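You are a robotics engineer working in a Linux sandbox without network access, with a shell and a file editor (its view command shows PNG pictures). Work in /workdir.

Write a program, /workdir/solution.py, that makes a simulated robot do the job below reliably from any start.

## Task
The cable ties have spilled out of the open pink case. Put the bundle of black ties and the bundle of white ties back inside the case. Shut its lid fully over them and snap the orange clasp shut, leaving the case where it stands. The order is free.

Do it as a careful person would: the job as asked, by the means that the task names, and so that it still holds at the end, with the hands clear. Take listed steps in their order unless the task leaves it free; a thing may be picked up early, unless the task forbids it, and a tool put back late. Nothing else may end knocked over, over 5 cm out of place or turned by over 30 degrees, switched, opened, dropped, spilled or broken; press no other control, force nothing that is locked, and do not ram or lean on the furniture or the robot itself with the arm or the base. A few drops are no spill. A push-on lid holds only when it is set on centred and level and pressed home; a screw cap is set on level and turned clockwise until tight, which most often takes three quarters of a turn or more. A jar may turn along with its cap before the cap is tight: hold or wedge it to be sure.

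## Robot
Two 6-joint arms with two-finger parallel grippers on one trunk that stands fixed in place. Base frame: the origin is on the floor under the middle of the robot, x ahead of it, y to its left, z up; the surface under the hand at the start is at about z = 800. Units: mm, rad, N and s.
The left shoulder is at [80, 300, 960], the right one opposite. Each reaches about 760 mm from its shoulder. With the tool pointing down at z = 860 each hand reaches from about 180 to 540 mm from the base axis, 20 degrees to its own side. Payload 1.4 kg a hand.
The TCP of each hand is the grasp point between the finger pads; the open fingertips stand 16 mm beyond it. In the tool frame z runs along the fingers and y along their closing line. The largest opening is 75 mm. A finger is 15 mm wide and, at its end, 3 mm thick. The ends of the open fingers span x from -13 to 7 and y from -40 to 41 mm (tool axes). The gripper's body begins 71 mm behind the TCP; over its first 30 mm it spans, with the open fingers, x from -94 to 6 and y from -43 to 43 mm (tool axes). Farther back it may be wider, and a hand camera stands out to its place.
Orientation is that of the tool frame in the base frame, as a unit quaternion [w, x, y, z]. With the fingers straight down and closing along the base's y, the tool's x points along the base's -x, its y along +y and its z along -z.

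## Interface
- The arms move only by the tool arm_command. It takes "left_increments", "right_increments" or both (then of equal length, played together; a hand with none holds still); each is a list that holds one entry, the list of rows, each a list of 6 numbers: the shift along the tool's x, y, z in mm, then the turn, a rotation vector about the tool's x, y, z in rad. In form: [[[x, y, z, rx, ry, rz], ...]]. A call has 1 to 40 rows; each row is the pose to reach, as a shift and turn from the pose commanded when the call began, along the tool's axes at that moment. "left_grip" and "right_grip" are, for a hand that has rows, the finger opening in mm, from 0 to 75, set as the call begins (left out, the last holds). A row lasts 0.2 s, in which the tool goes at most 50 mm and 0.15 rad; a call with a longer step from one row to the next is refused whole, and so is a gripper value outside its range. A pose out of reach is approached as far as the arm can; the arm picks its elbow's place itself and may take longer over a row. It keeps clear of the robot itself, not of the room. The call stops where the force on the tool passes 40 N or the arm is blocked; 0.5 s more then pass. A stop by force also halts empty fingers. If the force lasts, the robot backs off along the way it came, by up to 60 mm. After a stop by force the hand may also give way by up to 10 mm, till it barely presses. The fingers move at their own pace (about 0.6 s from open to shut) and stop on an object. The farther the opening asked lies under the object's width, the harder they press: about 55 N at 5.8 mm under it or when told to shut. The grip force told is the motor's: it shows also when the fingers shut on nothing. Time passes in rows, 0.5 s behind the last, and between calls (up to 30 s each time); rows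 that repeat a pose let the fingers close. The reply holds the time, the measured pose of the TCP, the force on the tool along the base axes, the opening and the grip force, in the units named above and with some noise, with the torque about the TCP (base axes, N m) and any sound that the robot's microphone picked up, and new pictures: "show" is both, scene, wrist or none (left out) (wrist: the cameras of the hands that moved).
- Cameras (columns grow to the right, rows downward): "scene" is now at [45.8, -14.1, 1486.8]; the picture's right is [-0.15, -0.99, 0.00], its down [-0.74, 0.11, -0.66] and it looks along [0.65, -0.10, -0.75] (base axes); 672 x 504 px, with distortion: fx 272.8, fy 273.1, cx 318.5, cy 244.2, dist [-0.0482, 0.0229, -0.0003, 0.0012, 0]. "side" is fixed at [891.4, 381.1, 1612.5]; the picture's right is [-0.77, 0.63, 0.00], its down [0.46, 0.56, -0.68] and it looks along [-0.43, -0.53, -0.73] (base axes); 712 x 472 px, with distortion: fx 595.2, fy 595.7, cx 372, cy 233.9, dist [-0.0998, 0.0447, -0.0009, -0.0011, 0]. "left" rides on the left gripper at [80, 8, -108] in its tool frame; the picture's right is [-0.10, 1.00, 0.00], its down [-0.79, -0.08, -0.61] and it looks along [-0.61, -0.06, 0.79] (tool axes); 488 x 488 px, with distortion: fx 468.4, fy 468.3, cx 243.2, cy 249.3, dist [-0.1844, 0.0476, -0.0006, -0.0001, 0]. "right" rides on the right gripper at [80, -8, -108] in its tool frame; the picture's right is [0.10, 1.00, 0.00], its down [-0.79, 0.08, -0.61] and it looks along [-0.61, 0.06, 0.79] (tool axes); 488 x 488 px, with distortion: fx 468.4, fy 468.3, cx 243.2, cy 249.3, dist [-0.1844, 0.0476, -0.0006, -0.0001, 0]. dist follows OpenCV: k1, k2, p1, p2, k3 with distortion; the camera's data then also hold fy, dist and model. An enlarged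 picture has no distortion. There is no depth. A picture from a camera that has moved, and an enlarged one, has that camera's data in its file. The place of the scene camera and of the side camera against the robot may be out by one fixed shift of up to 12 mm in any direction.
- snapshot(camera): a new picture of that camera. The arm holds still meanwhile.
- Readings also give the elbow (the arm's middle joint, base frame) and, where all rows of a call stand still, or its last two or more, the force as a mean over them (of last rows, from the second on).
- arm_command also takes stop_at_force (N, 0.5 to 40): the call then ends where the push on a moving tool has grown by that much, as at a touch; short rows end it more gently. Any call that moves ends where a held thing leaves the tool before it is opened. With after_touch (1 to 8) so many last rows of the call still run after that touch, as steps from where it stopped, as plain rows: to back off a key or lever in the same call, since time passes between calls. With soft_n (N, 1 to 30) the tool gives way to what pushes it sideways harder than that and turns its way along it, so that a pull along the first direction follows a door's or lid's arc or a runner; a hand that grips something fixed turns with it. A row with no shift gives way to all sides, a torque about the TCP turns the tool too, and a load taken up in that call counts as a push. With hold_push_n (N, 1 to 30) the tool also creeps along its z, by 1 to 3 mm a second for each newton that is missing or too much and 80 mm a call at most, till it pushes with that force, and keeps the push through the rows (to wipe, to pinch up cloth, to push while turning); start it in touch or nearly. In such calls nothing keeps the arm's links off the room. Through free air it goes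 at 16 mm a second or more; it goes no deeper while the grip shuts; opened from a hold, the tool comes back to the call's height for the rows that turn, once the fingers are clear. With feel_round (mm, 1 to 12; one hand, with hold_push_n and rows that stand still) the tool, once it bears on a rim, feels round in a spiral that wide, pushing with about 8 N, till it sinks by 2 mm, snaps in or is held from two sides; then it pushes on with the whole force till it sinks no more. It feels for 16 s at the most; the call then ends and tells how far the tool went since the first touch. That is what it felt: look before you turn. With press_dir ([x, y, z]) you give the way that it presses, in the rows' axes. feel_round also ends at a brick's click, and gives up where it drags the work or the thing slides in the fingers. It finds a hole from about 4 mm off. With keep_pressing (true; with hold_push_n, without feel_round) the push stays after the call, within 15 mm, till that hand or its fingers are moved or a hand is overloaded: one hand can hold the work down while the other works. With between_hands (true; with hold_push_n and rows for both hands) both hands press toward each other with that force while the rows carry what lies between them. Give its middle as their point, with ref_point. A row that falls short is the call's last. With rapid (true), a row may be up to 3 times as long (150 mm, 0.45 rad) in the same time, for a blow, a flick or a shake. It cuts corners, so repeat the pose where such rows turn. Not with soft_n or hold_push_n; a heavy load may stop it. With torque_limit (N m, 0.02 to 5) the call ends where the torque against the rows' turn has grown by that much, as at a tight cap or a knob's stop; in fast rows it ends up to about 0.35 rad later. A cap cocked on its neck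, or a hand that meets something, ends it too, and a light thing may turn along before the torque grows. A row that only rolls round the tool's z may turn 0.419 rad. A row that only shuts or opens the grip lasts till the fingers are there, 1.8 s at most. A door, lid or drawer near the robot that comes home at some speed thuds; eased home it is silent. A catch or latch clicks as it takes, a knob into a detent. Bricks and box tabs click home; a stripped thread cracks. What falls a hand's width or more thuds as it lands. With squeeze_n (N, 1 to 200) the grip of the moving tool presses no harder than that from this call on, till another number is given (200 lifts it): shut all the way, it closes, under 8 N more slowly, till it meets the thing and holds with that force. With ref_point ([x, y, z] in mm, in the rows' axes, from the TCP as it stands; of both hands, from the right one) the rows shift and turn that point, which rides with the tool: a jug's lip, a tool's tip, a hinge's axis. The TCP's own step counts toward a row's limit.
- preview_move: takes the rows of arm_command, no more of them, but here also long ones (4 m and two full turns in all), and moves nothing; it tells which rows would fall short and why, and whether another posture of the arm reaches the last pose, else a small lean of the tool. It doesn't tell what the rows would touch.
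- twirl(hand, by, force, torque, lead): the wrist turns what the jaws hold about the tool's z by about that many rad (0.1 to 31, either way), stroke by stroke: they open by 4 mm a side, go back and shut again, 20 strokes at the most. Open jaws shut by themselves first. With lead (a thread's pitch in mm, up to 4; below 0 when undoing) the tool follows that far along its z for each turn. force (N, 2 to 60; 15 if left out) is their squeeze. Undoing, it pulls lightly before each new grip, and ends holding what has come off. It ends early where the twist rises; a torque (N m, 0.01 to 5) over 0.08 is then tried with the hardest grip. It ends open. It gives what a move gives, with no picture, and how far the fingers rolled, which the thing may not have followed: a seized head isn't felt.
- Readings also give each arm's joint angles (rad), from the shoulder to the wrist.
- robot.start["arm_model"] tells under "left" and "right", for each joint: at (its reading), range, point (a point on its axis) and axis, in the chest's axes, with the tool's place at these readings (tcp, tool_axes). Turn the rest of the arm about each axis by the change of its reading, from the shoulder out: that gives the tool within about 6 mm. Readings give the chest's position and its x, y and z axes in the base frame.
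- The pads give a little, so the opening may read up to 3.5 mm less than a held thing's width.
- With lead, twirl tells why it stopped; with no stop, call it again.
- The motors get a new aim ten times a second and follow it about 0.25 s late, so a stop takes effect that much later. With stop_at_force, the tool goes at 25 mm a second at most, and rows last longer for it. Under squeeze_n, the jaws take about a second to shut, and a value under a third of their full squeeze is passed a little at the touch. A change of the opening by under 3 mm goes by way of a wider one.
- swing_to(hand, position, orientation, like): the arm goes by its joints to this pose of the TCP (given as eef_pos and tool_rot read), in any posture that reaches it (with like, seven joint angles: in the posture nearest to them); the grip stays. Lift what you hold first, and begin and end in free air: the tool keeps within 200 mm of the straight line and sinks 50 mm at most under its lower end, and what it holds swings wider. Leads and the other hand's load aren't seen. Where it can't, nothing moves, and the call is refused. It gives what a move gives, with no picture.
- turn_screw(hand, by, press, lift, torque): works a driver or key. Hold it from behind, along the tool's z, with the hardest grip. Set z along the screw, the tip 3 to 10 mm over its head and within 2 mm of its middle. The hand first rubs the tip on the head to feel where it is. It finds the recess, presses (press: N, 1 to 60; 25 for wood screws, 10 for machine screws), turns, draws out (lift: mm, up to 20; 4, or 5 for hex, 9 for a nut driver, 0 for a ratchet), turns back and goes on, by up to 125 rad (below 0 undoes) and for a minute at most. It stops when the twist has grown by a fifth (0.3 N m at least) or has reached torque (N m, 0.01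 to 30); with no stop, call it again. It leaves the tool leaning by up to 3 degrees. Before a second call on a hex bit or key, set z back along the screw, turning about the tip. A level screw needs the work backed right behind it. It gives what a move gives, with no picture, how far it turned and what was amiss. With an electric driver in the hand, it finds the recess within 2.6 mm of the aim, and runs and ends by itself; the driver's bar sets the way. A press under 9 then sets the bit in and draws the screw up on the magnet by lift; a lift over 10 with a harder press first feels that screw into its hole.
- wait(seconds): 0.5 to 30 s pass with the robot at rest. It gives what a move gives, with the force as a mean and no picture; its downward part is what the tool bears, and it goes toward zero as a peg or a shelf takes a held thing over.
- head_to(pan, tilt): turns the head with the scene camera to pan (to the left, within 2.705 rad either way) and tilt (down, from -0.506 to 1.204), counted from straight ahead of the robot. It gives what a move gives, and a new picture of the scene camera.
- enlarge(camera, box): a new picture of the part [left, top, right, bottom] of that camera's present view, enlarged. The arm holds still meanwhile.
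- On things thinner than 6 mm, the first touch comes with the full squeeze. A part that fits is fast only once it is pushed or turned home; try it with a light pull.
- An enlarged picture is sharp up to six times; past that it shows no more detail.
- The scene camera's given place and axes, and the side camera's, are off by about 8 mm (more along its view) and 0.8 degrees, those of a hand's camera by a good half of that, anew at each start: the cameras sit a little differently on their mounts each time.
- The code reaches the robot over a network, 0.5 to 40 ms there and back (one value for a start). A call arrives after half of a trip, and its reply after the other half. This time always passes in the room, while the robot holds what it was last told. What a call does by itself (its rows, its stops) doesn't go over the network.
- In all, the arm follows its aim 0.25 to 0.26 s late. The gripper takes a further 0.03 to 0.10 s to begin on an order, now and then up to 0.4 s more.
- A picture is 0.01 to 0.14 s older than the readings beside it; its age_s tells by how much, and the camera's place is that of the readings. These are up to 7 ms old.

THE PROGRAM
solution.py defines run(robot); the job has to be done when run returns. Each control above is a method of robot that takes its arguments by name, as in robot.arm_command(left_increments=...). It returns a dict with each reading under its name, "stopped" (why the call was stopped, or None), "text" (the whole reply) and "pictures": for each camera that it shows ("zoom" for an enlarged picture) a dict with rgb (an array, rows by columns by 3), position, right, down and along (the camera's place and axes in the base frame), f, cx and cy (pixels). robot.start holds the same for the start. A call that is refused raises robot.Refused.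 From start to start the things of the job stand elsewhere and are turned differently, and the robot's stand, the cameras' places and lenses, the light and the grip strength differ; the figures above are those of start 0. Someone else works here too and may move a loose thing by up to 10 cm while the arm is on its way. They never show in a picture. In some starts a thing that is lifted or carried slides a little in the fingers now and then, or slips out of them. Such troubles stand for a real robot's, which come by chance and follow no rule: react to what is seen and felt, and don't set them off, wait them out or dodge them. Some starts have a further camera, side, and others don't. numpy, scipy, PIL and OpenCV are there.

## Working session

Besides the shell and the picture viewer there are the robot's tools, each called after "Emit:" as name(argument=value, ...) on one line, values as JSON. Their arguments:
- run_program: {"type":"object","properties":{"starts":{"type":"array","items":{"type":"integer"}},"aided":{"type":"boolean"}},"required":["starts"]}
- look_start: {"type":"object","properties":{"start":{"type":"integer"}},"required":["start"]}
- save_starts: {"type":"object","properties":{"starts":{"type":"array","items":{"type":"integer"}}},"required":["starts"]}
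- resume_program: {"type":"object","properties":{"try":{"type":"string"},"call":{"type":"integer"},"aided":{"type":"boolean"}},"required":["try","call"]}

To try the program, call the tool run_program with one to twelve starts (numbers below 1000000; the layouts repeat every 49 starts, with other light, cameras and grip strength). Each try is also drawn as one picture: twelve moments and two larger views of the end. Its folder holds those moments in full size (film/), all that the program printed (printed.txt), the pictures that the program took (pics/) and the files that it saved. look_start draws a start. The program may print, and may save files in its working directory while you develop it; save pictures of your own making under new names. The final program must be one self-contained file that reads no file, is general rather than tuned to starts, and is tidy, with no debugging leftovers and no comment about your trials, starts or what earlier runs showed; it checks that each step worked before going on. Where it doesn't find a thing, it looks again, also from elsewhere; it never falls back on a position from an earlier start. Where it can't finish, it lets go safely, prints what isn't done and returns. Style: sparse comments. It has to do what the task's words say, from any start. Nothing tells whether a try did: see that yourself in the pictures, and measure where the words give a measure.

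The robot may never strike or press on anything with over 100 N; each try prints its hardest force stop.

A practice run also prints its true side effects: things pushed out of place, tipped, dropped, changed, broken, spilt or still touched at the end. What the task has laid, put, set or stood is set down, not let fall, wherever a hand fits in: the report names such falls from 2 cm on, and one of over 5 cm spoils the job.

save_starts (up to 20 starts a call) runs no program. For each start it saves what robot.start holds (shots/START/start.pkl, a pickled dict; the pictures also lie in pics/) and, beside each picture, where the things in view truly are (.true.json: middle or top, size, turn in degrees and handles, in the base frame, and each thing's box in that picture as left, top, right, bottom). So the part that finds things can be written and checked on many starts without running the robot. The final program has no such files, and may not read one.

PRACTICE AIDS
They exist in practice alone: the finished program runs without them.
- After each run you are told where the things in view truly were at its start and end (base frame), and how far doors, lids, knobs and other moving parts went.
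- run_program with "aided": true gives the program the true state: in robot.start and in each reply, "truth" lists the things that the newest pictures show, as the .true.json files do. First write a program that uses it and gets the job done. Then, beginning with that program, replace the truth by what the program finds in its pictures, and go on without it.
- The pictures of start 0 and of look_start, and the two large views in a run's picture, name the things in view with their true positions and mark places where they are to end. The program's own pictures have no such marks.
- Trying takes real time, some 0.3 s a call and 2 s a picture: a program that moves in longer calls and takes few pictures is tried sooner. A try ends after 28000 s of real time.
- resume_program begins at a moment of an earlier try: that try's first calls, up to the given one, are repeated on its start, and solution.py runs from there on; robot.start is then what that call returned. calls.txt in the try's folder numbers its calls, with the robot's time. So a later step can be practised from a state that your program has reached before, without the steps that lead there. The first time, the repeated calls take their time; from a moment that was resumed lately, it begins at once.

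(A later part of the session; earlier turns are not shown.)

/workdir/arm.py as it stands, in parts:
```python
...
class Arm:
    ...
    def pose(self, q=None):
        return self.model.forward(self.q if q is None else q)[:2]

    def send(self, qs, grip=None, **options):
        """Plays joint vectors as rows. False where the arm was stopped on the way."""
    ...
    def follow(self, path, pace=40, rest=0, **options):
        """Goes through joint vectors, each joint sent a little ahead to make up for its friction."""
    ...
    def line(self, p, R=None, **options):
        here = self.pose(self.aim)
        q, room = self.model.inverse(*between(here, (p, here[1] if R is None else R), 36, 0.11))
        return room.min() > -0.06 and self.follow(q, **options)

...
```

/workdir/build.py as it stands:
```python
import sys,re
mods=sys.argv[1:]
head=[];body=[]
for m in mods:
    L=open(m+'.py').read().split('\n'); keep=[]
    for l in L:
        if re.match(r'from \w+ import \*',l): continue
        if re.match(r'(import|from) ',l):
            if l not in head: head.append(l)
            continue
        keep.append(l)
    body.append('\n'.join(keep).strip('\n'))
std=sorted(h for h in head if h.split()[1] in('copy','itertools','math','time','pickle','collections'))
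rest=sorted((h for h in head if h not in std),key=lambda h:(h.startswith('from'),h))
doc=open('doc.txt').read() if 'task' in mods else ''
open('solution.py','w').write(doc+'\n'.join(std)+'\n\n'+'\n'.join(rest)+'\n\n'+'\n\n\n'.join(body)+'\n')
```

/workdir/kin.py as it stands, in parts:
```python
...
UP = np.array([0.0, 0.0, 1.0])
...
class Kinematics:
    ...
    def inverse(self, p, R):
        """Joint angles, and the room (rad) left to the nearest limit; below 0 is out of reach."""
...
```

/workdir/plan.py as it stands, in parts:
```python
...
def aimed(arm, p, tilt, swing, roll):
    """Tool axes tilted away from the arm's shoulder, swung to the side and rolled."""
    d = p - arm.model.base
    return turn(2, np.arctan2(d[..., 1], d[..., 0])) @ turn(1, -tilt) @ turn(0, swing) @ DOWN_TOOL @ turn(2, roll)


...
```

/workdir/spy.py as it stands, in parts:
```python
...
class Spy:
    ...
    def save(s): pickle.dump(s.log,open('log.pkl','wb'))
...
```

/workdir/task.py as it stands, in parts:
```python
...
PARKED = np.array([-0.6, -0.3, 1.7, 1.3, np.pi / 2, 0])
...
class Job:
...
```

```bash
cd /workdir && cat vision.py && cat t18.py t19.py t20.py pics.py lay.py mont.py; cat runs/016*/printed.txt | head -80
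```

```text
import copy
import cv2
import numpy as np
from kin import *


def solve(residual, sigma, scales=(None,), steps=6):
    """Gauss-Newton for offsets from zero with priors sigma; gives them and their covariance.
    Each scale narrows what counts as an inlier; without one, all residuals count and have a spread of 1."""
    sigma = np.asarray(sigma, float)
    x = np.zeros(len(sigma))
    nudges = np.diag(np.clip(sigma, 1e-3, 1.0) * 0.01)
    for scale in scales:
        for _ in range(steps):
            r = residual(x)
            J = np.stack([(residual(x + n) - r) / n.sum() if s else 0 * r for n, s in zip(nudges, sigma)], 1)
            w = 1 / (1 + (r / scale) ** 2) ** 2 / scale ** 2 if scale else np.ones(len(r))
            prior = np.maximum(sigma, 1e-6) ** -2
            cov = np.linalg.inv(J.T @ (J * w[:, None]) + np.diag(prior))
            step = -cov @ (J.T @ (w * r) + prior * x)
            x = x + step
            if np.abs(J @ step).mean() < 0.03 * (scale or 1):
                break
    return x, cov


def sample(image, uv):
    uv = uv.astype(np.float32)
    return cv2.remap(image.astype(np.float32), uv[..., 0], uv[..., 1], cv2.INTER_LINEAR)


def ramp(v, low, high):
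    return np.clip((v - low) / (high - low), 0, 1)


class View:
    """A picture with its camera, and its pixels sorted by colour."""

    def __init__(self, pic):
        self.rgb = cv2.GaussianBlur(pic['rgb'].astype(np.float32), (0, 0), 0.7)
        self.size = np.array(self.rgb.shape[1::-1])
        self.p = np.array(pic['position'], float)
        self.R = Rot.from_matrix(np.array([pic['right'], pic['down'], pic['along']], float).T).as_matrix()
        self.K = np.array([[pic['f'], 0, pic['cx']], [0, pic.get('fy', pic['f']), pic['cy']], [0, 0, 1]])
        self.dist = np.array(pic.get('dist', np.zeros(5)), float)
        self.hidden = np.zeros(self.rgb.shape[:2], np.uint8)
        r, g, b = np.moveaxis(self.rgb, -1, 0)
        total = r + g + b + 15
        self.blueness, self.redness, self.yellowness = (b - r) / total, (r - g) / total, (g - b) / total
        self.blue = (self.blueness > 0.125) & (b > g)
        self.warm = (self.redness > 0.06) & (self.blueness < -0.02) & (r > 50)
        self.orange = self.warm & (self.yellowness > 0.08)
        self.light = total / (np.median(total[self.blue]) if self.blue.sum() > 500 else 330)

    def moved(self, turn, shift):
        other = copy.copy(self)
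        other.R, other.p = turn @ self.R, self.p + shift
        return other

    def flat(self, uv):
        uv = np.asarray(uv, float).reshape(-1, 1, 2)
        if not len(uv):
            return np.zeros((0, 2))
        return cv2.undistortPointsIter(uv, self.K, self.dist, None, None, (3, 20, 1e-8)).reshape(-1, 2)

    def pixels(self, points):
        c = (np.asarray(points, float) - self.p) @ self.R
        n = c[..., :2] / np.maximum(c[..., 2:], 1.0)
        r2 = np.minimum(dot(n, n), 1.0 if self.dist[0] < -0.12 else 4.0)[..., None]
        k1, k2, p1, p2, k3 = self.dist
        n = n * (1 + r2 * (k1 + r2 * (k2 + r2 * k3)) + 2 * (n @ [p2, p1])[..., None]) + r2 * [p2, p1]
        return np.clip(n * self.K[[0, 1], [0, 1]] + self.K[:2, 2], -9000, 9000)

    def on_plane(self, uv, z):
        n = self.flat(uv)
        rays = np.c_[n, np.ones(len(n))] @ self.R.T
        return self.p + rays * ((z - self.p[2]) / np.minimum(rays[:, 2:], -0.05))

    def hide(self, solids, grow=9):
        mask = np.zeros_like(self.hidden)
        for v in solids:
            cv2.fillConvexPoly(mask, cv2.convexHull(self.pixels(v).astype(np.int32)), 1)
        self.hidden = self.hidden | cv2.dilate(mask, np.ones((grow, grow), np.uint8))


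def outline(view, inside, outside, channel):
    """Sub-pixel points where the one mask borders on the other."""
    mask = cv2.morphologyEx(inside.astype(np.uint8), cv2.MORPH_OPEN, np.ones((3, 3), np.uint8))
    rings = [c[:, 0] for c in cv2.findContours(mask, cv2.RETR_LIST, cv2.CHAIN_APPROX_NONE)[0] if len(c) > 60]
    if not rings:
        return np.zeros((0, 2))
    uv = np.concatenate(rings)
    uv = uv[::max(2, len(uv) // 900)]
    soft = cv2.GaussianBlur(mask.astype(np.float32), (0, 0), 1.5)
    normal = -unit(np.stack([cv2.Sobel(soft, -1, *d)[uv[:, 1], uv[:, 0]] for d in ((1, 0), (0, 1))], -1))
    t = np.arange(-4, 4.1, 0.5)
    across = uv[:, None] + normal[:, None] * t[:, None]
    good = (sample(outside, across)[:, -2:].min(1) > 0.5) & (sample(mask, across)[:, 0] > 0.5)
    good &= view.hidden[uv[:, 1], uv[:, 0]] == 0
    drop = np.maximum(-np.diff(sample(channel, across), axis=1), 0) ** 2
    offset = drop @ (t[1:] - 0.25) / (drop.sum(1) + 1e-6)
    return view.flat((uv + normal * offset[:, None])[good])


def outside_by(solids, R, t, points):
    """Signed distance of picture points from the joint silhouette of convex solids."""
    best = np.full(len(points), np.inf)
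    for v in solids:
        c = v @ R.T + t
        n = c[:, :2] / np.maximum(c[:, 2:], 5)
        hull = n[cv2.convexHull((n * 1000).astype(np.float32), returnPoints=False)[:, 0]]
        edge = np.roll(hull, -1, 0) - hull
        normal = unit(edge[:, ::-1] * [1, -1])
        best = np.minimum(best, (points @ normal.T - dot(hull, normal)).max(1))
    return best


def block(xs, ys, zs):
    return np.array([(x, y, z) for x in xs for y in ys for z in zs], float)


def slab(half_x, half_y, zs, radius, bevels):
    a = np.linspace(0, np.pi / 2, 4)
    layers = ((zs[0], bevels[0]), (zs[0] + bevels[0], 0), (zs[1] - bevels[1], 0), (zs[1], bevels[1]))
    return np.concatenate([np.c_[sx * (half_x - radius + (radius - inset) * np.cos(a)),
                                 sy * (half_y - radius + (radius - inset) * np.sin(a)), z + 0 * a]
                           for z, inset in layers for sx in (-1, 1) for sy in (-1, 1)])


class Case:
    """The case's own frame: origin on the table under its middle, x toward the clasp, y toward the lid's hinge."""
    HINGE = np.array([0.0, 58.0, 36.0])
    PIVOT = np.array([98.0, 0.0, 16.0])
    LID_OPEN, CLASP_OPEN = np.radians([110, 70])
    BODY = [slab(95, 55, (0, 36), 12, (4.7, 1.3)), block((-64, -36), (56, 60), (34, 38)),
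            block((36, 64), (56, 60), (34, 38))]
    LID = [slab(96.5, 56.5, (36.4, 44.6), 3.4, (1.7, 1.7)), block((-17.5, 17.5), (-68.5, -50), (38.6, 43.4)),
           block((90, 103.6), (-14.8, 14.8), (37.4, 42.1))]
    CLASP = [block((96, 100), (-16, 16), (14, 18)), block((98, 108), (-12.7, 12.7), (18.8, 19.6)),
             block((105.5, 108.1), (-12.7, 12.7), (19.6, 47.3)), block((98.8, 108.1), (-12.7, 12.7), (43.4, 47.3))]

    def __init__(self, xy, yaw, lid=LID_OPEN, clasp=CLASP_OPEN):
        self.p, self.yaw, self.lid, self.clasp = np.array([xy[0], xy[1], TABLE]), yaw, lid, clasp
        self.R = rot([0, 0, yaw])

    def changed(self, x):
        return Case(self.p[:2] + x[:2], self.yaw + x[2], self.lid + x[3], self.clasp + x[4])

    def world(self, v):
        return np.asarray(v, float) @ self.R.T + self.p

    def local(self, v):
        return (v - self.p) @ self.R

    def on_lid(self, v, angle=None):
        turn = rot([-(self.lid if angle is None else angle), 0, 0])
        return self.world((np.asarray(v, float) - self.HINGE) @ turn.T + self.HINGE)

    def on_clasp(self, v, angle=None):
        turn = rot([0, self.clasp if angle is None else angle, 0])
        return self.world((np.asarray(v, float) - self.PIVOT) @ turn.T + self.PIVOT)

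    def pink(self):
        return [self.world(v) for v in self.BODY] + [self.on_lid(v) for v in self.LID]

    def orange(self):
        return [self.on_clasp(v) for v in self.CLASP]


class Fit:
    """The case's outline fitted to a picture. camera: how far its turn and place may be off; loose: likewise the
    case's place, turn, lid and clasp. Holds the corrected view and case, and how much outline (mm) agrees."""

    def __init__(self, view, case, camera, loose, scales=(12, 4, 1.2)):
        r, g, b = np.moveaxis(view.rgb, -1, 0)
        rim = outline(view, view.warm, view.blue, r - b)
        seam = outline(view, view.orange, view.warm & ~view.orange, g - b)
        distance = np.linalg.norm(case.p - view.p)

        def residual(x):
            seen, c = view.moved(rot(x[:3]), x[3:6]), case.changed(x[6:])
            R, t = seen.R.T, -seen.R.T @ seen.p
            clasp = outside_by(c.orange(), R, t, np.r_[rim, seam])
            return distance * np.r_[np.minimum(outside_by(c.pink(), R, t, rim), clasp[:len(rim)]), clasp[len(rim):]]

        near = np.abs(residual(np.zeros(11))) < 6 * scales[0]
        rim, seam = rim[near[:len(rim)]], seam[near[len(rim):]]
        self.view, self.case, self.length, self.share = view, case, 0, 0.0
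        if len(rim) >= 30:
            x, cov = solve(residual, [camera[0]] * 3 + [camera[1]] * 3 + [loose[0], *loose], scales)
            miss = np.abs(residual(x))[:len(rim)]
            self.view, self.case, self.cov = view.moved(rot(x[:3]), x[3:6]), case.changed(x[6:]), cov
            self.length = 4 * len(np.unique(np.floor(rim[miss < 1.5] * distance / 4), axis=0))
            self.share = (miss < 1.5).sum() / max(1, (miss < 25).sum())
        self.good = self.length > 170 and self.share > 0.55


def guess_cases(view, lids):
    """Rough poses of the case, best first, from the largest pink patch."""
    pink = view.warm & (view.yellowness < 0.04) & (view.light > 0.45)
    pink = cv2.morphologyEx(pink.astype(np.uint8), cv2.MORPH_OPEN, np.ones((5, 5), np.uint8))
    count, labels, stats, _ = cv2.connectedComponentsWithStats(cv2.dilate(pink, np.ones((11, 11), np.uint8)))
    if count < 2:
        return []
    patch = (labels == 1 + np.argmax(stats[1:, 4])) & (pink > 0)
    middle = view.on_plane(np.argwhere(patch).mean(0)[::-1], TABLE + 40)[0]
    clasp = cv2.morphologyEx(view.orange.astype(np.uint8), cv2.MORPH_OPEN, np.ones((3, 3), np.uint8)) > 0

    def drawn(solids):
        blank = copy.copy(view)
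        blank.hidden = np.zeros_like(view.hidden)
        blank.hide(solids, 1)
        return (blank.hidden > 0) & (view.hidden == 0)

    found = []
    for lid in lids:
        for yaw in np.radians(np.arange(0, 360, 10)):
            case = Case(middle, yaw, lid)
            for _ in range(2):
                mask = drawn(case.pink())
                if mask.any():
                    shift = middle - view.on_plane(np.argwhere(mask).mean(0)[::-1], TABLE + 40)[0]
                    case = Case(case.p + shift, yaw, lid)
            mask = drawn(case.pink())
            reach = drawn([case.world(block((90, 135), (-25, 25), (0, 45)))])
            found.append(((mask & patch).sum() / (mask | patch).sum() + 0.05 * ((reach & clasp).sum() > 15), case))
    return [c for score, c in sorted(found, key=lambda f: -f[0]) if score > 0.4]


FINGER_RIM = np.array([(7.7, 6.5, -5), (7.7, 2.7, 16), (7.7, 0, 16), (-3, 0, 16), (-21, 0, -4)])


def fingertips(view, tcp, R, gap):
    """Where the two fingertips show in a hand camera's picture; None if they do not stand out."""
    grad = np.stack([cv2.Sobel(view.rgb, -1, 1, 0), cv2.Sobel(view.rgb, -1, 0, 1)], -1) / 8
    shifts = np.stack(np.meshgrid(np.arange(-45, 46.0), np.arange(-45, 46.0)), -1)
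    found = []
    for side in (-1, 1):
        corners = view.pixels(tcp + ((FINGER_RIM + [0, gap / 2, 0]) * [1, side, 1]) @ R.T)
        score, count = 0, 0
        for a, b in zip(corners, corners[1:]):
            normal = unit((b - a)[::-1] * [1, -1])
            strength = np.tanh(np.linalg.norm(grad @ normal, axis=-1) / 25)
            strength -= 0.5 * np.tanh(np.linalg.norm(grad @ unit(b - a), axis=-1) / 25)
            for uv in np.linspace(a, b, int(np.linalg.norm(b - a) / 2) + 3)[1:-1]:
                score, count = score + sample(strength, shifts + uv), count + 1
        fine = cv2.resize(score / count, None, fx=5, fy=5, interpolation=cv2.INTER_CUBIC)
        if fine.max() < 0.3:
            return None
        found.append(corners[2] + (np.array(np.unravel_index(fine.argmax(), fine.shape))[::-1] - 2) / 5 - 45)
    return view.flat(found)


class Bundle:
    HALF, HEIGHT = 69.5, 12.0

    def __init__(self, p, yaw, score=1.0):
        self.p, self.yaw, self.score = np.array(p, float), yaw, score
        self.axis = np.array([np.cos(yaw), np.sin(yaw), 0])

    def points(self, n=7):
        return self.p + np.linspace(-self.HALF, self.HALF, n)[:, None] * self.axis


def bundle_kernel(yaw, cell):
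    g = np.arange(-round(88 / cell), round(88 / cell) + 1) * cell
    x, y = np.meshgrid(g, g)
    s, t = np.abs(x * np.cos(yaw) + y * np.sin(yaw)), np.abs(y * np.cos(yaw) - x * np.sin(yaw))
    out = np.maximum(t - (5.0 + 7.5 * s / Bundle.HALF), s - Bundle.HALF)
    inner, ring = ramp(out, 1, -1), ramp(out, 1, 5) * ramp(out, 14, 10)
    return (inner / inner.sum() - ring / ring.sum()).astype(np.float32) / 2


def find_bundle(view, colour, centre, radius, z=TABLE + 6, allowed=None):
    """The best match for a bundle of that colour lying level at height z within radius of centre."""
    grey = ramp(view.blueness, 0.19, 0.11) * ramp(np.abs(view.redness), 0.11, 0.07) * ramp(view.yellowness, 0.2, 0.1)
    like = grey * (ramp(view.light, 0.75, 0.5) if colour == 'black' else ramp(view.light, 0.85, 1.15))
    evidence = (2 * like - 1) * (view.hidden == 0)

    def match(middle, reach, cell, yaws, allowed=None):
        n, rim = int(reach / cell), round(88 / cell)
        g = np.arange(-n - rim, n + rim + 1) * cell
        grid = np.stack([*np.meshgrid(g + middle[0], g + middle[1]), np.full((len(g),) * 2, z)], -1)
        blur = 0.4 * cell * view.K[0, 0] / np.linalg.norm(np.r_[middle[:2], z] - view.p)
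        top = sample(cv2.GaussianBlur(evidence, (0, 0), blur), view.pixels(grid))
        grid = grid[rim:-rim, rim:-rim]
        scores = np.stack([cv2.matchTemplate(top, bundle_kernel(a, cell), cv2.TM_CCORR) for a in yaws])
        if allowed:
            scores[:, ~allowed(grid)] = -1
        k, i, j = np.unravel_index(scores.argmax(), scores.shape)
        return Bundle(grid[i, j], yaws[k], scores.max())

    rough = match(centre, radius, 3.0, np.radians(np.arange(0, 180, 6)), allowed)
    return match(rough.p, 9, 1.0, rough.yaw + np.radians(np.arange(-6, 6.1, 1)))
from off import *
from mont import mont
def top(w,extra=()):
    k=.55; im=np.full((int(620*k),int(760*k),3),255,np.uint8)
    px=lambda P:np.c_[(380-P[:,1])*k,(850-P[:,0])*k].astype(np.int32)
    H=w.room.height
    for i,j in np.argwhere(H>0):
        c=px(np.array([[140+7*i,-700+7*j]]))[0]; g=200 if H[i,j]<=12 else 90
        cv2.rectangle(im,tuple(c-2),tuple(c+2),(g,g,g),-1)
    for v,col in[(w.case.pink()[0],(180,150,255)),(w.case.pink()[3],(100,60,220)),(np.concatenate(w.case.orange()),(0,140,255))]:
        cv2.fillConvexPoly(im,cv2.convexHull(px(v)),col)
    for c,b in w.bundles.items(): cv2.fillConvexPoly(im,cv2.convexHull(px(b.p+block((-70,70),(-11,11),(0,))@rot([0,0,b.yaw]).T)),(0,0,0) if c=='black' else (0,200,0))
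    for y in(-300,300):
        for r in(525,680): cv2.circle(im,tuple(px(np.array([[60,y]]))[0]),int(r*k),(255,150,0),1)
    for P in extra: cv2.polylines(im,[px(P)],False,(255,0,255),2)
    return im
if __name__=='__main__':
    S=eval(sys.argv[1]); mont([top(world(s)[0]) for s in S],'v/a.png',4,1,S)
from off import *
mis=float(sys.argv[2])
for s in eval(sys.argv[1]):
    w,arms=world(s); w.bundles={}; out='%2d'%s; c0=w.case
    if len(sys.argv)>3:
        res=[(*plan_lid(w,a),a) for a in arms]; x,c,a=min(res,key=lambda r:r[1])
        print(out,a.side[0],'%4.0f/%4.0f'%(res[0][1],res[1][1]),x,flush=True); continue
    w.case=Case(c0.p,c0.yaw,0.); res=[]
    for a in arms:
        a=copy.copy(a); base=a.model.base.copy(); a.model=copy.copy(a.model)
        for shift in (0,10,20,30,40,60,80,100,130):
            d=unit((base-c0.world([128,0,0]))*[1,1,0]); w.case=Case(c0.p+shift*d,c0.yaw,float(os.environ.get("LID",0)))
            def lack(x):
                p,R,ang=clasp_pinch(w.case,x)
                return np.maximum(w.shortfall(a,p[:,:2],R[:,:2],42),w.shortfall(a,p[:,2:],R[:,2:],26,touch='clasp',clasp=ang[2:,None])-3)
            x,c=search([(-1.1,1.1),(-.01,.01),(-mis,mis),(-mis,mis),(0,1)],lambda x:strain(lack(x))+np.abs(x[:,2:4])@[8,8],600,3)
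            if lack(x[None])[0]<0: break
        else: shift=999
        res.append((shift,c,a.side[0],x,lack(x[None])[0]))
        if shift==0 and c<5: break
    r=min(res,key=lambda r:r[:2])
    if r[0]>0 or r[1]>5: print(out,r[2],'shift',r[0],'cost %.0f lack %.0f'%(r[1],r[4]),r[3],flush=True)
import pickle,sys
from kin import *
np.set_printoptions(suppress=True,precision=2,linewidth=200)
def trace(run,side='right'):
    L=pickle.load(open(f'runs/{run}/log.pkl','rb')); K=Kinematics(L[0][2],side)
    rd=lambda o:(np.array(o[side+'_eef_pos']),quat_matrix(o[side+'_tool_rot']))
    cmd=rd(L[0][2]); out=[]
    for i,(n,kw,o) in enumerate(L):
        if n=='arm_command' and side+'_increments' in kw:
            rows=np.array(kw[side+'_increments'][0]); P=cmd[0]+rows[:,:3]@cmd[1].T; R=cmd[1]@rot(rows[:,3:])
            qc=K.inverse(P,R)[0]; cmd=P[-1],R[-1]
            if o['stopped'] or any('out of reach' in k for k in o): cmd=rd(o)
            out.append((i,qc,K.inverse(*rd(o))[0],o))
    return out
if __name__=='__main__':
    T=trace(sys.argv[1]); a,b=eval(sys.argv[2]); prev=None
    for i,qc,q,o in T:
        if prev is not None and a<=i<=b: print(i,len(qc),'dcmd',np.degrees(qc[-1]-prev[0]),'dq',np.degrees(q-prev[1]),'cmd-q',np.degrees(qc[-1]-q))
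        prev=qc[-1],q
import sys,pickle,numpy as np
from mont import mont
def show(run,calls,cam,cols=4,scale=.65,crop=None,out='v/a.png'):
    L=pickle.load(open(f'runs/{run}/log.pkl','rb'))
    calls=[c for c in calls if cam in L[c][2].get('pictures',{})]
    mont([L[c][2]['pictures'][cam]['rgb'][...,::-1].copy() for c in calls],out,cols,scale,calls,crop)
if __name__=='__main__':
    show(sys.argv[1],eval(sys.argv[2]),sys.argv[3],*[eval(x) for x in sys.argv[4:]])
import os,json,glob,pickle
import numpy as np
def layouts():
    out={}
    for s in sorted(map(int,os.listdir('shots'))):
        T={}
        for f in glob.glob(f'shots/{s}/pics/*.true.json'):
            for t in json.load(open(f))['things']: T[t['name']]=t
        out[s]=T
    return out
import sys,cv2,numpy as np
def mont(files,out,cols,scale=1.0,labels=None,crop=None):
    ims=[]
    for i,f in enumerate(files):
        im=cv2.imread(f) if isinstance(f,str) else f
        if crop: im=im[crop[1]:crop[3],crop[0]:crop[2]]
        im=cv2.resize(im,None,fx=scale,fy=scale,interpolation=cv2.INTER_AREA if scale<1 else cv2.INTER_CUBIC)
        if labels: cv2.putText(im,str(labels[i]),(4,18),cv2.FONT_HERSHEY_SIMPLEX,0.6,(0,255,255),2)
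        ims.append(im)
    h=max(i.shape[0] for i in ims); w=max(i.shape[1] for i in ims)
    rows=-(-len(ims)//cols)
    M=np.zeros((rows*h,cols*w,3),np.uint8)
    for k,im in enumerate(ims):
        r,c=divmod(k,cols); M[r*h:r*h+im.shape[0],c*w:c*w+im.shape[1]]=im
    cv2.imwrite(out,M)
#4 survey black [341. 126. 806.] 0.87
#4 survey white [614.  20. 806.] 0.76
#4 plan_carry right [13.53  0.21 -0.01 -0.02  0.83 -4.15 21.14  0.   -0.05  0.   -0.22  1.  ] 3.4
#6 look case 736 0.95 [0.3 0.  0. ] [110.2  71. ]
#8 look case 968 0.99 [-0.1  0.6  0. ] [109.9  69.8]
#10 look for black [5. 0. 0.] 0.88
#16 gripped 25.2 [-0.3 -1.   2. ]
#19 look case 624 0.97 [ 1.2 -3.2  0. ] [110.   69.8]
#19 lay [-0.45 21.14  0.    0.    0.   -0.08  0.97] 0.5099868305870846
#22 release 24.9
#26 look case 568 1.0 [ 0.5 -3.1  0. ] [110.1  69.9]
#26 in case black [ 1.1 20.1  9. ] 0.7 True
#26 #26 case d[ 2. -4.  0.] dyaw 1.0 tilt 0 lid 110.0 clasp 70.0
#26 plan_carry right [-10.36  -0.82  -0.14   0.28   0.21  -0.44 -19.96   7.32  -0.01  -0.01  -0.03   0.09] 11.4
#28 look for white [8. 8. 0.] 0.86
#34 gripped 25.0 [-0.7  2.4  1.8]
#37 look case 636 1.0 [ 0.8 -0.7  0. ] [109.9  69. ]
#37 lay [  0.4  -21.13   0.13   0.     0.    -0.02   0.5 ] 0.3190372482091539
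#42 release 24.8
#46 look case 272 1.0 [4.7 1.4 0. ] [112.6  68.9]
#46 in case white [ -0.8 -22.2   9. ] 0.64 True
#46 #46 case d[ 6. -3.  0.] dyaw 2.0 tilt 0 lid 110.0 clasp 70.0
#46 plan_lid right [-44.26  24.     0.23   0.09   0.04  -0.05] 1.0
   # 50 None {'heard': 'thud'}
#55 lid -0.4802733307434698
#55 #55 case d[ 6. -4.  0.] dyaw 2.0 tilt 0 lid -0.0 clasp 70.0
#55 plan_pinch right [0.38 0.37 0.   0.   0.35] 1.9
#57 look case 440 1.0 [ 1.2 -0.7  0. ] [-0.4 71.7]
#64 pinched 25.8 [ 1.1 -0.4  5.4] #64 case d[ 6. -4.  0.] dyaw 2.0 tilt 0 lid -0.0 clasp 69.9
#65     61.0 [0.1 0.6 0.3] 25.8 #65 case d[ 6. -4.  0.] dyaw 2.0 tilt 0 lid -0.0 clasp 70.0
#66     51.0 [-1.8  0.  -3.6] 25.8 #66 case d[ 3. -5.  0.] dyaw 2.0 tilt 0 lid -0.0 clasp 67.6
#67     40.0 [-4.4 -0.2 -5.3] 25.8 #67 case d[-2. -6.  1.] dyaw 2.0 tilt 0 lid -0.0 clasp 63.9
#68     30.0 [-5.4 -1.1 -3.6] 25.8 #68 case d[-6. -8.  2.] dyaw 2.0 tilt 1 lid -0.0 clasp 59.5
#69     19.0 [-6.4 -2.1 -3.1] 25.8 #69 case d[-10.  -9.   3.] dyaw 2.0 tilt 2 lid -0.0 clasp 55.1
#70     9.0 [-5.7 -1.6 -0.4] 25.8 #70 case d[-13.  -9.   5.] dyaw 2.0 tilt 3 lid -0.0 clasp 52.4
#74    settled [-0.8  0.3  3.7] 25.8 #74 case d[-8. -7.  6.] dyaw 3.0 tilt 4 lid -0.0 clasp 52.3
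#76 off #76 case d[-8. -7.  0.] dyaw 3.0 tilt 0 lid -0.0 clasp 52.6
```

View /workdir/start0/pics/000_scene.png

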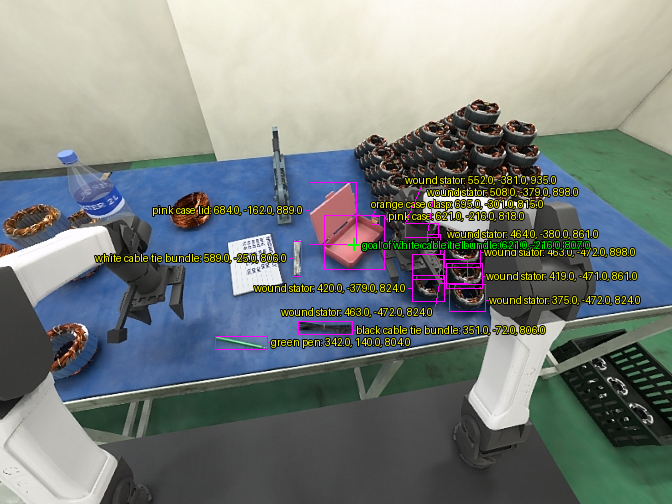

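```bash
cd /workdir && ls runs && python3 t20.py 016_start47 "(9,25)"; python3 t20.py 016_start47 "(56,76)"; cat exp4.py | head -50
```

```text
004_start20
004_start4
005_start4
006_start24
006_start4
006_start46
007_start4
008_start4
009_start47
010_start47
011_start47
012_start44
013_start47
014_start47
015_start0
015_start1
015_start13
015_start19
015_start20
015_start30
015_start33
015_start44
016_start47
9 9 dcmd [ 31.57  40.55 -41.7    6.8   12.23  14.34] dq [ 31.86  39.37 -39.93   5.21  11.51  14.91] cmd-q [-0.18  1.28 -2.07  1.33  0.17 -0.27]
11 4 dcmd [  1.04  20.05 -35.37  18.47  19.02   2.24] dq [  0.82  21.94 -39.73  21.1   18.82   1.88] cmd-q [ 0.03 -0.61  2.28 -1.3   0.37  0.1 ]
12 8 dcmd [ -1.65   1.35  11.89 -13.43  -0.66  -1.84] dq [ -1.38  -0.12  13.37 -13.96  -0.01  -1.5 ] cmd-q [-0.24  0.86  0.81 -0.77 -0.27 -0.24]
13 1 dcmd [-0.04  0.11  0.31 -0.42 -0.05  0.03] dq [ 0.01 -0.02  0.02  0.    0.    0.01] cmd-q [-0.29  1.    1.09 -1.19 -0.33 -0.22]
14 1 dcmd [-0.05  0.13  0.28 -0.42 -0.06  0.01] dq [ 0.   -0.05  0.12 -0.07  0.    0.  ] cmd-q [-0.35  1.18  1.25 -1.54 -0.39 -0.21]
15 1 dcmd [-0.06  0.19  0.16 -0.35 -0.06  0.01] dq [-0.02 -0.21  0.46 -0.4  -0.07 -0.27] cmd-q [-0.38  1.58  0.96 -1.49 -0.37  0.07]
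16 2 dcmd [0. 0. 0. 0. 0. 0.] dq [-0.1   0.1  -0.18  0.27 -0.15 -0.06] cmd-q [-0.28  1.48  1.14 -1.76 -0.22  0.13]
17 4 dcmd [  1.8   -2.75 -12.65  14.13   0.83   1.79] dq [  1.56   1.32 -14.16  14.26   0.36   1.9 ] cmd-q [-0.04 -2.59  2.65 -1.9   0.25  0.01]
18 11 dcmd [-26.82 -57.21  80.75 -33.31 -17.04 -35.71] dq [-27.   -59.19  82.83 -34.92 -16.53 -35.63] cmd-q [ 0.13 -0.61  0.57 -0.29 -0.27 -0.07]
20 4 dcmd [ -3.25  21.47 -16.88  -8.13  -0.94  -8.84] dq [ -2.61  20.51 -16.13  -7.7   -0.73  -8.07] cmd-q [-0.51  0.36 -0.18 -0.72 -0.47 -0.84]
21 6 dcmd [ -0.     5.05   7.17 -11.22  -0.    -0.  ] dq [ -0.49   4.59   6.81 -11.68  -0.21  -0.69] cmd-q [-0.02  0.81  0.18 -0.26 -0.26 -0.15]
22 1 dcmd [ 0.36  0.06 -0.64  0.17 -0.04  0.21] dq [ 0.33  0.19 -0.48  0.45  0.11 -0.03] cmd-q [ 0.01  0.69  0.01 -0.54 -0.41  0.1 ]
23 2 dcmd [0. 0. 0. 0. 0. 0.] dq [ 0.02 -0.05 -0.02 -0.2  -0.25  0.05] cmd-q [-0.    0.73  0.04 -0.34 -0.16  0.05]
24 5 dcmd [ 0.18 -8.33 -5.93 12.86  0.28  0.39] dq [ 0.21 -6.82 -5.41 12.32  0.23  0.52] cmd-q [-0.03 -0.77 -0.48  0.21 -0.11 -0.08]
25 4 dcmd [ -2.7  -17.72  18.88   6.69  -6.7   -7.86] dq [ -2.36 -17.97  18.31   6.14  -6.5   -7.52] cmd-q [-0.38 -0.52  0.09  0.76 -0.31 -0.42]
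56 16 dcmd [ 59.91  63.4  -38.77  -3.88  -0.61  11.94] dq [ 58.69  62.39 -38.27  -3.08  -1.39  10.69] cmd-q [ 0.03  0.63  0.08 -0.49  0.21  0.21]
58 5 dcmd [ -2.2   20.57 -28.69  -4.33   3.37  -0.91] dq [ -2.26  21.07 -28.42  -3.73   3.32  -1.49] cmd-q [ 0.09  0.13 -0.19 -1.09  0.26  0.79]
59 5 dcmd [-0.15  2.2   4.57 -6.48 -0.27 -0.66] dq [ 0.05  1.43  4.48 -7.38 -0.03 -0.01] cmd-q [-0.11  0.9  -0.11 -0.19  0.02  0.14]
60 1 dcmd [ 0.19  0.15 -1.21  0.33  0.01  0.8 ] dq [ 0.01  0.9  -1.55  0.51 -0.02  0.35] cmd-q [ 0.07  0.14  0.24 -0.37  0.05  0.59]
61 1 dcmd [ 0.17 -1.38  1.38 -0.35  0.03  0.05] dq [ 0.18  0.05 -0.04  0.49  0.06  0.42] cmd-q [ 0.07 -1.28  1.65 -1.21  0.02  0.21]
62 1 dcmd [-0.18 -0.69  0.69 -0.69 -0.06 -0.75] dq [-0.12 -2.25  4.54 -2.79 -0.04 -0.37] cmd-q [ 0.01  0.28 -2.2   0.89  0.01 -0.17]
63 2 dcmd [0. 0. 0. 0. 0. 0.] dq [-0.06 -0.03 -1.78  0.78  0.17 -0.12] cmd-q [ 0.07  0.31 -0.43  0.11 -0.16 -0.04]
64 4 dcmd [0. 0. 0. 0. 0. 0.] dq [ 0.06 -0.05  0.16 -0.11  0.02  0.06] cmd-q [ 0.01  0.36 -0.59  0.22 -0.18 -0.1 ]
65 4 dcmd [  0.54  -8.3   15.7  -11.2    1.14  -0.13] dq [  0.42  -7.43  15.24 -11.36   0.82  -0.02] cmd-q [ 0.13 -0.5  -0.13  0.38  0.14 -0.22]
66 4 dcmd [ 0.36 -6.03 11.26 -9.02  0.95 -0.07] dq [ 0.34 -5.42 10.96 -8.74  0.81 -0.14] cmd-q [ 0.15 -1.11  0.17  0.09  0.28 -0.15]
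67 4 dcmd [ 0.4  -5.04  9.51 -8.27  0.98 -0.11] dq [ 0.46 -4.61  8.96 -7.31  0.95  0.01] cmd-q [ 0.08 -1.54  0.72 -0.86  0.31 -0.27]
68 4 dcmd [ 0.44 -4.38  8.51 -7.93  1.02 -0.16] dq [ 0.42 -4.75  8.93 -8.11  1.11 -0.21] cmd-q [ 0.09 -1.17  0.3  -0.68  0.22 -0.22]
69 4 dcmd [ 0.48 -3.83  7.82 -7.8   1.05 -0.22] dq [ 0.45 -4.07  8.31 -8.2   1.17 -0.18] cmd-q [ 0.12 -0.93 -0.19 -0.28  0.1  -0.26]
70 4 dcmd [ 0.51 -3.3   7.29 -7.79  1.08 -0.28] dq [ 0.5  -3.08  6.12 -6.5   1.06 -0.16] cmd-q [ 0.13 -1.15  0.98 -1.58  0.12 -0.37]
71 1 dcmd [-0.15  0.03 -0.75 -0.52 -0.19 -0.11] dq [-0.02  0.07 -0.1  -0.38 -0.16 -0.13] cmd-q [ 0.   -1.19  0.33 -1.72  0.1  -0.36]
72 1 dcmd [-0.11 -0.05 -0.54 -0.14  0.07  0.03] dq [-0.1   0.05 -0.05 -0.01 -0.06 -0.08] cmd-q [-0.01 -1.28 -0.16 -1.85  0.23 -0.25]
73 1 dcmd [ 0.09 -0.1  -0.44 -0.13  0.13  0.18] dq [ 0.07 -0.01 -0.32 -0.39  0.17  0.04] cmd-q [ 0.01 -1.37 -0.28 -1.59  0.19 -0.11]
74 1 dcmd [0. 0. 0. 0. 0. 0.] dq [ 0.   -0.02 -0.02  0.04  0.    0.  ] cmd-q [ 0.01 -1.35 -0.26 -1.62  0.19 -0.11]
75 2 dcmd [0. 0. 0. 0. 0. 0.] dq [-0.03 -0.04 -0.25 -0.76 -0.04 -0.02] cmd-q [ 0.03 -1.31 -0.01 -0.86  0.23 -0.09]
76 2 dcmd [-0.3  -2.82 -4.64  8.03 -0.23 -0.15] dq [-0.2  -3.19 -4.53  7.07  0.   -0.04] cmd-q [-0.07 -0.95 -0.12  0.1   0.   -0.2 ]
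LIP=np.array([(98.8,0,47.3),(108.1,0,47.3)])
def drag(S,a,case,R,f,n,depth,label,y=0,to=-10,start=None):
    a0=case.clasp; ang=np.linspace(a0,np.radians(to),12)
    V=lambda t:case.on_clasp(LIP+[0,y,0],t)
    k=np.argmin(V(a0)@n); p=V(a0)[k]; path=[]
    for t0,t1 in zip(ang,ang[1:]):
        k=np.argmin(V(t0)@n); p=p+V(t1)[k]-V(t0)[k]; path.append(p+n*depth)
    p0=V(a0)[np.argmin(V(a0)@n)]
    tip_to(S,a,p0-n*4+[0,0,20],R,see=False,at=f,grip=0)
    tip_to(S,a,p0-n*4,R,see=False,at=f,pace=12,settle=True)
    tip_to(S,a,p0+n*depth,R,label+' touch',at=f,pace=3)
    for part in(path[:3],path[3:7],path[7:]):
        a.follow(a.model.inverse(np.array(part)-R@f,R)[0],pace=3,show='both')
        print('   ',(a.pose()[0]+R@f-part[-1]).round(1),S.state())
    tip_to(S,a,path[-1]-R[:,2]*20+[0,0,30],R,see=False,at=f)
def aligned(a,case,t,p,daz=0):
    az=np.arctan2(*(p-a.model.base)[[1,0]])+daz
    z=np.array([np.sin(t)*np.cos(az),np.sin(t)*np.sin(az),-np.cos(t)])
    c=unit(np.cross(case.R[:,1],z))
    Rs=[np.stack([np.cross(y,z),y,z],1) for y in(c,-c)]
    return max(Rs,key=lambda R:-abs(a.model.inverse(p,R)[0][5]))
def lip(S,a,now,R,end,squeeze=25,f=np.array([2.3,0,16]),deep=103.5):
    case=now()
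    G=lambda t:case.on_clasp([deep,0,45.35],t)
    p0=G(case.clasp)
    tip_to(S,a,p0-R[:,2]*12+[0,0,3],R,see=False,at=f,pace=10,settle=True)
    tip_to(S,a,p0,R,see=False,at=f,pace=4,settle=True)
    a.send([a.aim+a.lead],show='both'); print('in',(a.pose()[0]+R@f-p0).round(1),S.state())
    a.grip(0,squeeze_n=squeeze); a.send([a.aim+a.lead]*3,show='both'); print('lip gap',a.gap,a.reply[a.side+'_grip_force'],(a.pose()[0]+R@f-p0).round(1),S.state())
    c=case.R.T@R[:,1]; a0=np.arctan2(abs(c[0]),abs(c[2])); print('aligned at',np.degrees(a0))
    for t in((a0+case.clasp)/2,a0,(a0+end)/2,end):
        Q=rot(case.R[:,1]*min(0,t-a0))@R; p=G(t)
        ok=a.line(p-Q@f,Q,pace=4,show='both')
        print('   ',ok,np.degrees(t).round(),(a.pose()[0]+Q@f-p).round(1),a.gap,S.state())
    a.grip(8)
    tip_to(S,a,p-Q[:,2]*12+[0,0,2],Q,'out',at=f,pace=5)
    tip_to(S,a,p-Q[:,2]*40+[0,0,20],Q,'released',at=f)
def push(S,a,now,t,depth=3):
    case=now(); Q=aligned(a,case,t,case.world([115,0,45]))
    under=Q[:,1]*np.sign(-Q[2,1]); n=unit(under+Q[:,2]*.18); f=np.array([-2,4.2*np.sign(-Q[2,1]),8])
    drag(S,a,case,Q,f,n,depth,'top %.2f'%t)
def reopen(S,a,case,R):
    if case.clasp>1.15: return
    tip_to(S,a,case.world([104,0,80]),R,see=False)
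    path=[case.on_clasp([100,0,44.3],t) for t in np.linspace(case.clasp,1.3,10)]
    tip_to(S,a,path[0]+[0,0,8],R,see=False,pace=10)
    a.follow(a.model.inverse(np.array(path)-R@[2,0,16],R)[0],pace=3)
    tip_to(S,a,path[-1]+[0,0,60],R,'reopened')
def pinch(S,a,case,R,stops,squeeze=6,f=np.array([2.,0,10]),turn=0,gap=45):
    G=lambda t:case.on_clasp([104.5,0,44.5],t)
```

```bash
cd /workdir && cat > exp7.py <<'EOF'
SPY=[]
def log(*a): print('#%d'%SPY[0].n,*a)
def run(robot):
    S=Spy(robot); SPY.append(S); job=Job(S)
    try:
        for arm in job.arms:
            arm.line(arm.pose()[0] + 170 * UP); arm.follow([PARKED])
        a=job.arms[0]
        def raw(q,n=1): a.send(list(np.linspace(a.aim,q,n+1)[1:])); a.aim=q
        for p,t,roll in (((480,-60,930),.3,0),((700,-100,930),.75,0),((560,-60,930),.3,1.5)):
            p=np.array(p,float); R=aimed(a,p,t,0,roll); q=a.model.inverse(p,R)[0]
            a.follow([q]); a.lead=np.zeros(6); log('posture',q)
            for k in range(4): raw(q)
            for j,step in ((1,.3),(2,.4),(3,.4)):
                for s in [1]*7+[-1]*14+[1]*7:
                    raw(a.aim+np.radians(step)*s*np.eye(6)[j])
            for d in ((0,0,-30),(-30,0,0),(0,0,30),(30,0,0)):
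                p=p+d; raw(a.model.inverse(p,R)[0],8)
                for k in range(3): raw(a.aim)
    finally: S.save()
EOF
python3 build.py kin vision arm world plan task spy exp7; python3 - <<'EOF'
import pickle,numpy as np
L=pickle.load(open('runs/016_start47/log.pkl','rb'))
for i in (60,61,62,63): print(L[i][2]['right_eef_pos'],L[i][2]['right_tool_rot'],L[i][2]['right_joint angles'],L[i][2]['time_s'])
EOF
```

```text
[563.8, -84.7, 824.2] [0.151, -0.102, 0.983, 0.022] [0.403, 1.192, 0.0, 0.581, 1.065, 1.618, 0.188] 146.7
[561.3, -83.8, 823.7] [0.147, -0.1, 0.984, 0.021] [0.407, 1.197, 0.0, 0.574, 1.077, 1.618, 0.195] 147.4
[560.1, -85.7, 823.4] [0.151, -0.102, 0.983, 0.022] [0.405, 1.157, 0.0, 0.656, 1.026, 1.62, 0.19] 148.1
[564.4, -85.1, 832.1] [0.16, -0.102, 0.982, 0.023] [0.403, 1.15, 0.0, 0.635, 1.033, 1.62, 0.188] 150.8
```

Emit:
run_program(starts=[47], aided=true)

```text
start 47: the program ran to its end; ended at 265 s after 317 calls; force stops 0; side effects: none; picture: runs/017_start47/film.png
truly, at the start (base frame, mm): black cable tie bundle middle [354.0, 138.0, 806.0], turned -9.0 degrees; pink case middle [433.0, -98.0, 818.0], turned 9.0 degrees; white cable tie bundle middle [629.0, 35.0, 806.0], turned 53.0 degrees; pink case lid middle [421.0, -16.0, 889.0], turned to 110.0 degrees (shut 0.0, open 110.0); orange case clasp middle [544.0, -81.0, 815.0], turned to 70.0 degrees (shut 0.0, open 70.0); green pen middle [342.0, 257.0, 804.0], turned -110.0 degrees; wound stator middle [420.0, -429.0, 824.0], turned 178.0 degrees; wound stator middle [464.0, -430.0, 861.0], turned -92.0 degrees; wound stator middle [508.0, -429.0, 898.0], turned 179.0 degrees; wound stator middle [508.0, -430.0, 824.0], turned -89.0 degrees; wound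 stator middle [552.0, -429.0, 861.0], turned 179.0 degrees; wound stator middle [552.0, -431.0, 935.0], turned 180.0 degrees; slotted stator middle [372.0, 500.0, 836.0], turned -149.0 degrees; wound stator middle [419.0, -521.0, 861.0], turned -88.0 degrees; wound stator middle [375.0, -522.0, 824.0], turned 179.0 degrees; tally book middle [594.0, 223.0, 804.0], turned -172.0 degrees
truly, at the end (base frame, mm): black cable tie bundle middle [354.0, 138.0, 806.0], turned -9.0 degrees; pink case middle [431.0, -93.0, 818.0], turned 11.0 degrees; white cable tie bundle middle [629.0, 35.0, 806.0], turned 53.0 degrees; pink case lid middle [416.0, -12.0, 889.0], turned to 110.0 degrees (shut 0.0, open 110.0); orange case clasp middle [541.0, -71.0, 815.0], turned to 70.0 degrees (shut 0.0, open 70.0); black-grip vice lever middle [808.0, -50.0, 930.0], turned to 0.0 degrees (shut 0.0, open 100.0); slotted stator middle [372.0, 500.0, 836.0], turned -149.0 degrees; tally book middle [594.0, 223.0, 804.0], turned -172.0 degrees; green pen middle [342.0, 257.0, 804.0], turned -110.0 degrees; wound stator middle [552.0, -431.0, 935.0], turned 180.0 degrees; wound stator middle [596.0, -429.0, 898.0], turned -88.0 degrees; wound stator middle [508.0, -429.0, 898.0], turned 179.0 degrees; wound stator middle [552.0, -429.0, 861.0], turned 179.0 degrees; wound stator middle [640.0, -430.0, 935.0], turned -179.0 degrees; wound stator middle [640.0, -429.0, 861.0], turned -179.0 degrees; wound stator middle [464.0, -430.0, 861.0], turned -92.0 degrees
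truly, parts that move: pink case lid turns from 0 (shut) to 110 (open) degrees: 110 at the start, 110 to 110 on the way, 110 at the end; orange case clasp turns from 0 (shut) to 70 (open) degrees: 70 at the start, 70 to 70 on the way, 70 at the end; black-grip vice lever turns from 0 (shut) to 100 (open) degrees: 0 at the start, 0 to 0 on the way, 0 at the end; black-grip vice jaw slides from -14 (shut) to 2 (open) mm: -0 at the start, -0 to -0 on the way, -0 at the end
#3 posture [0.52 0.77 0.95 1.12 1.57 0.  ]
#108 posture [0.3  1.24 0.24 0.91 1.57 0.  ]
#213 posture [0.36 1.01 0.56 1.27 1.55 1.42]
```

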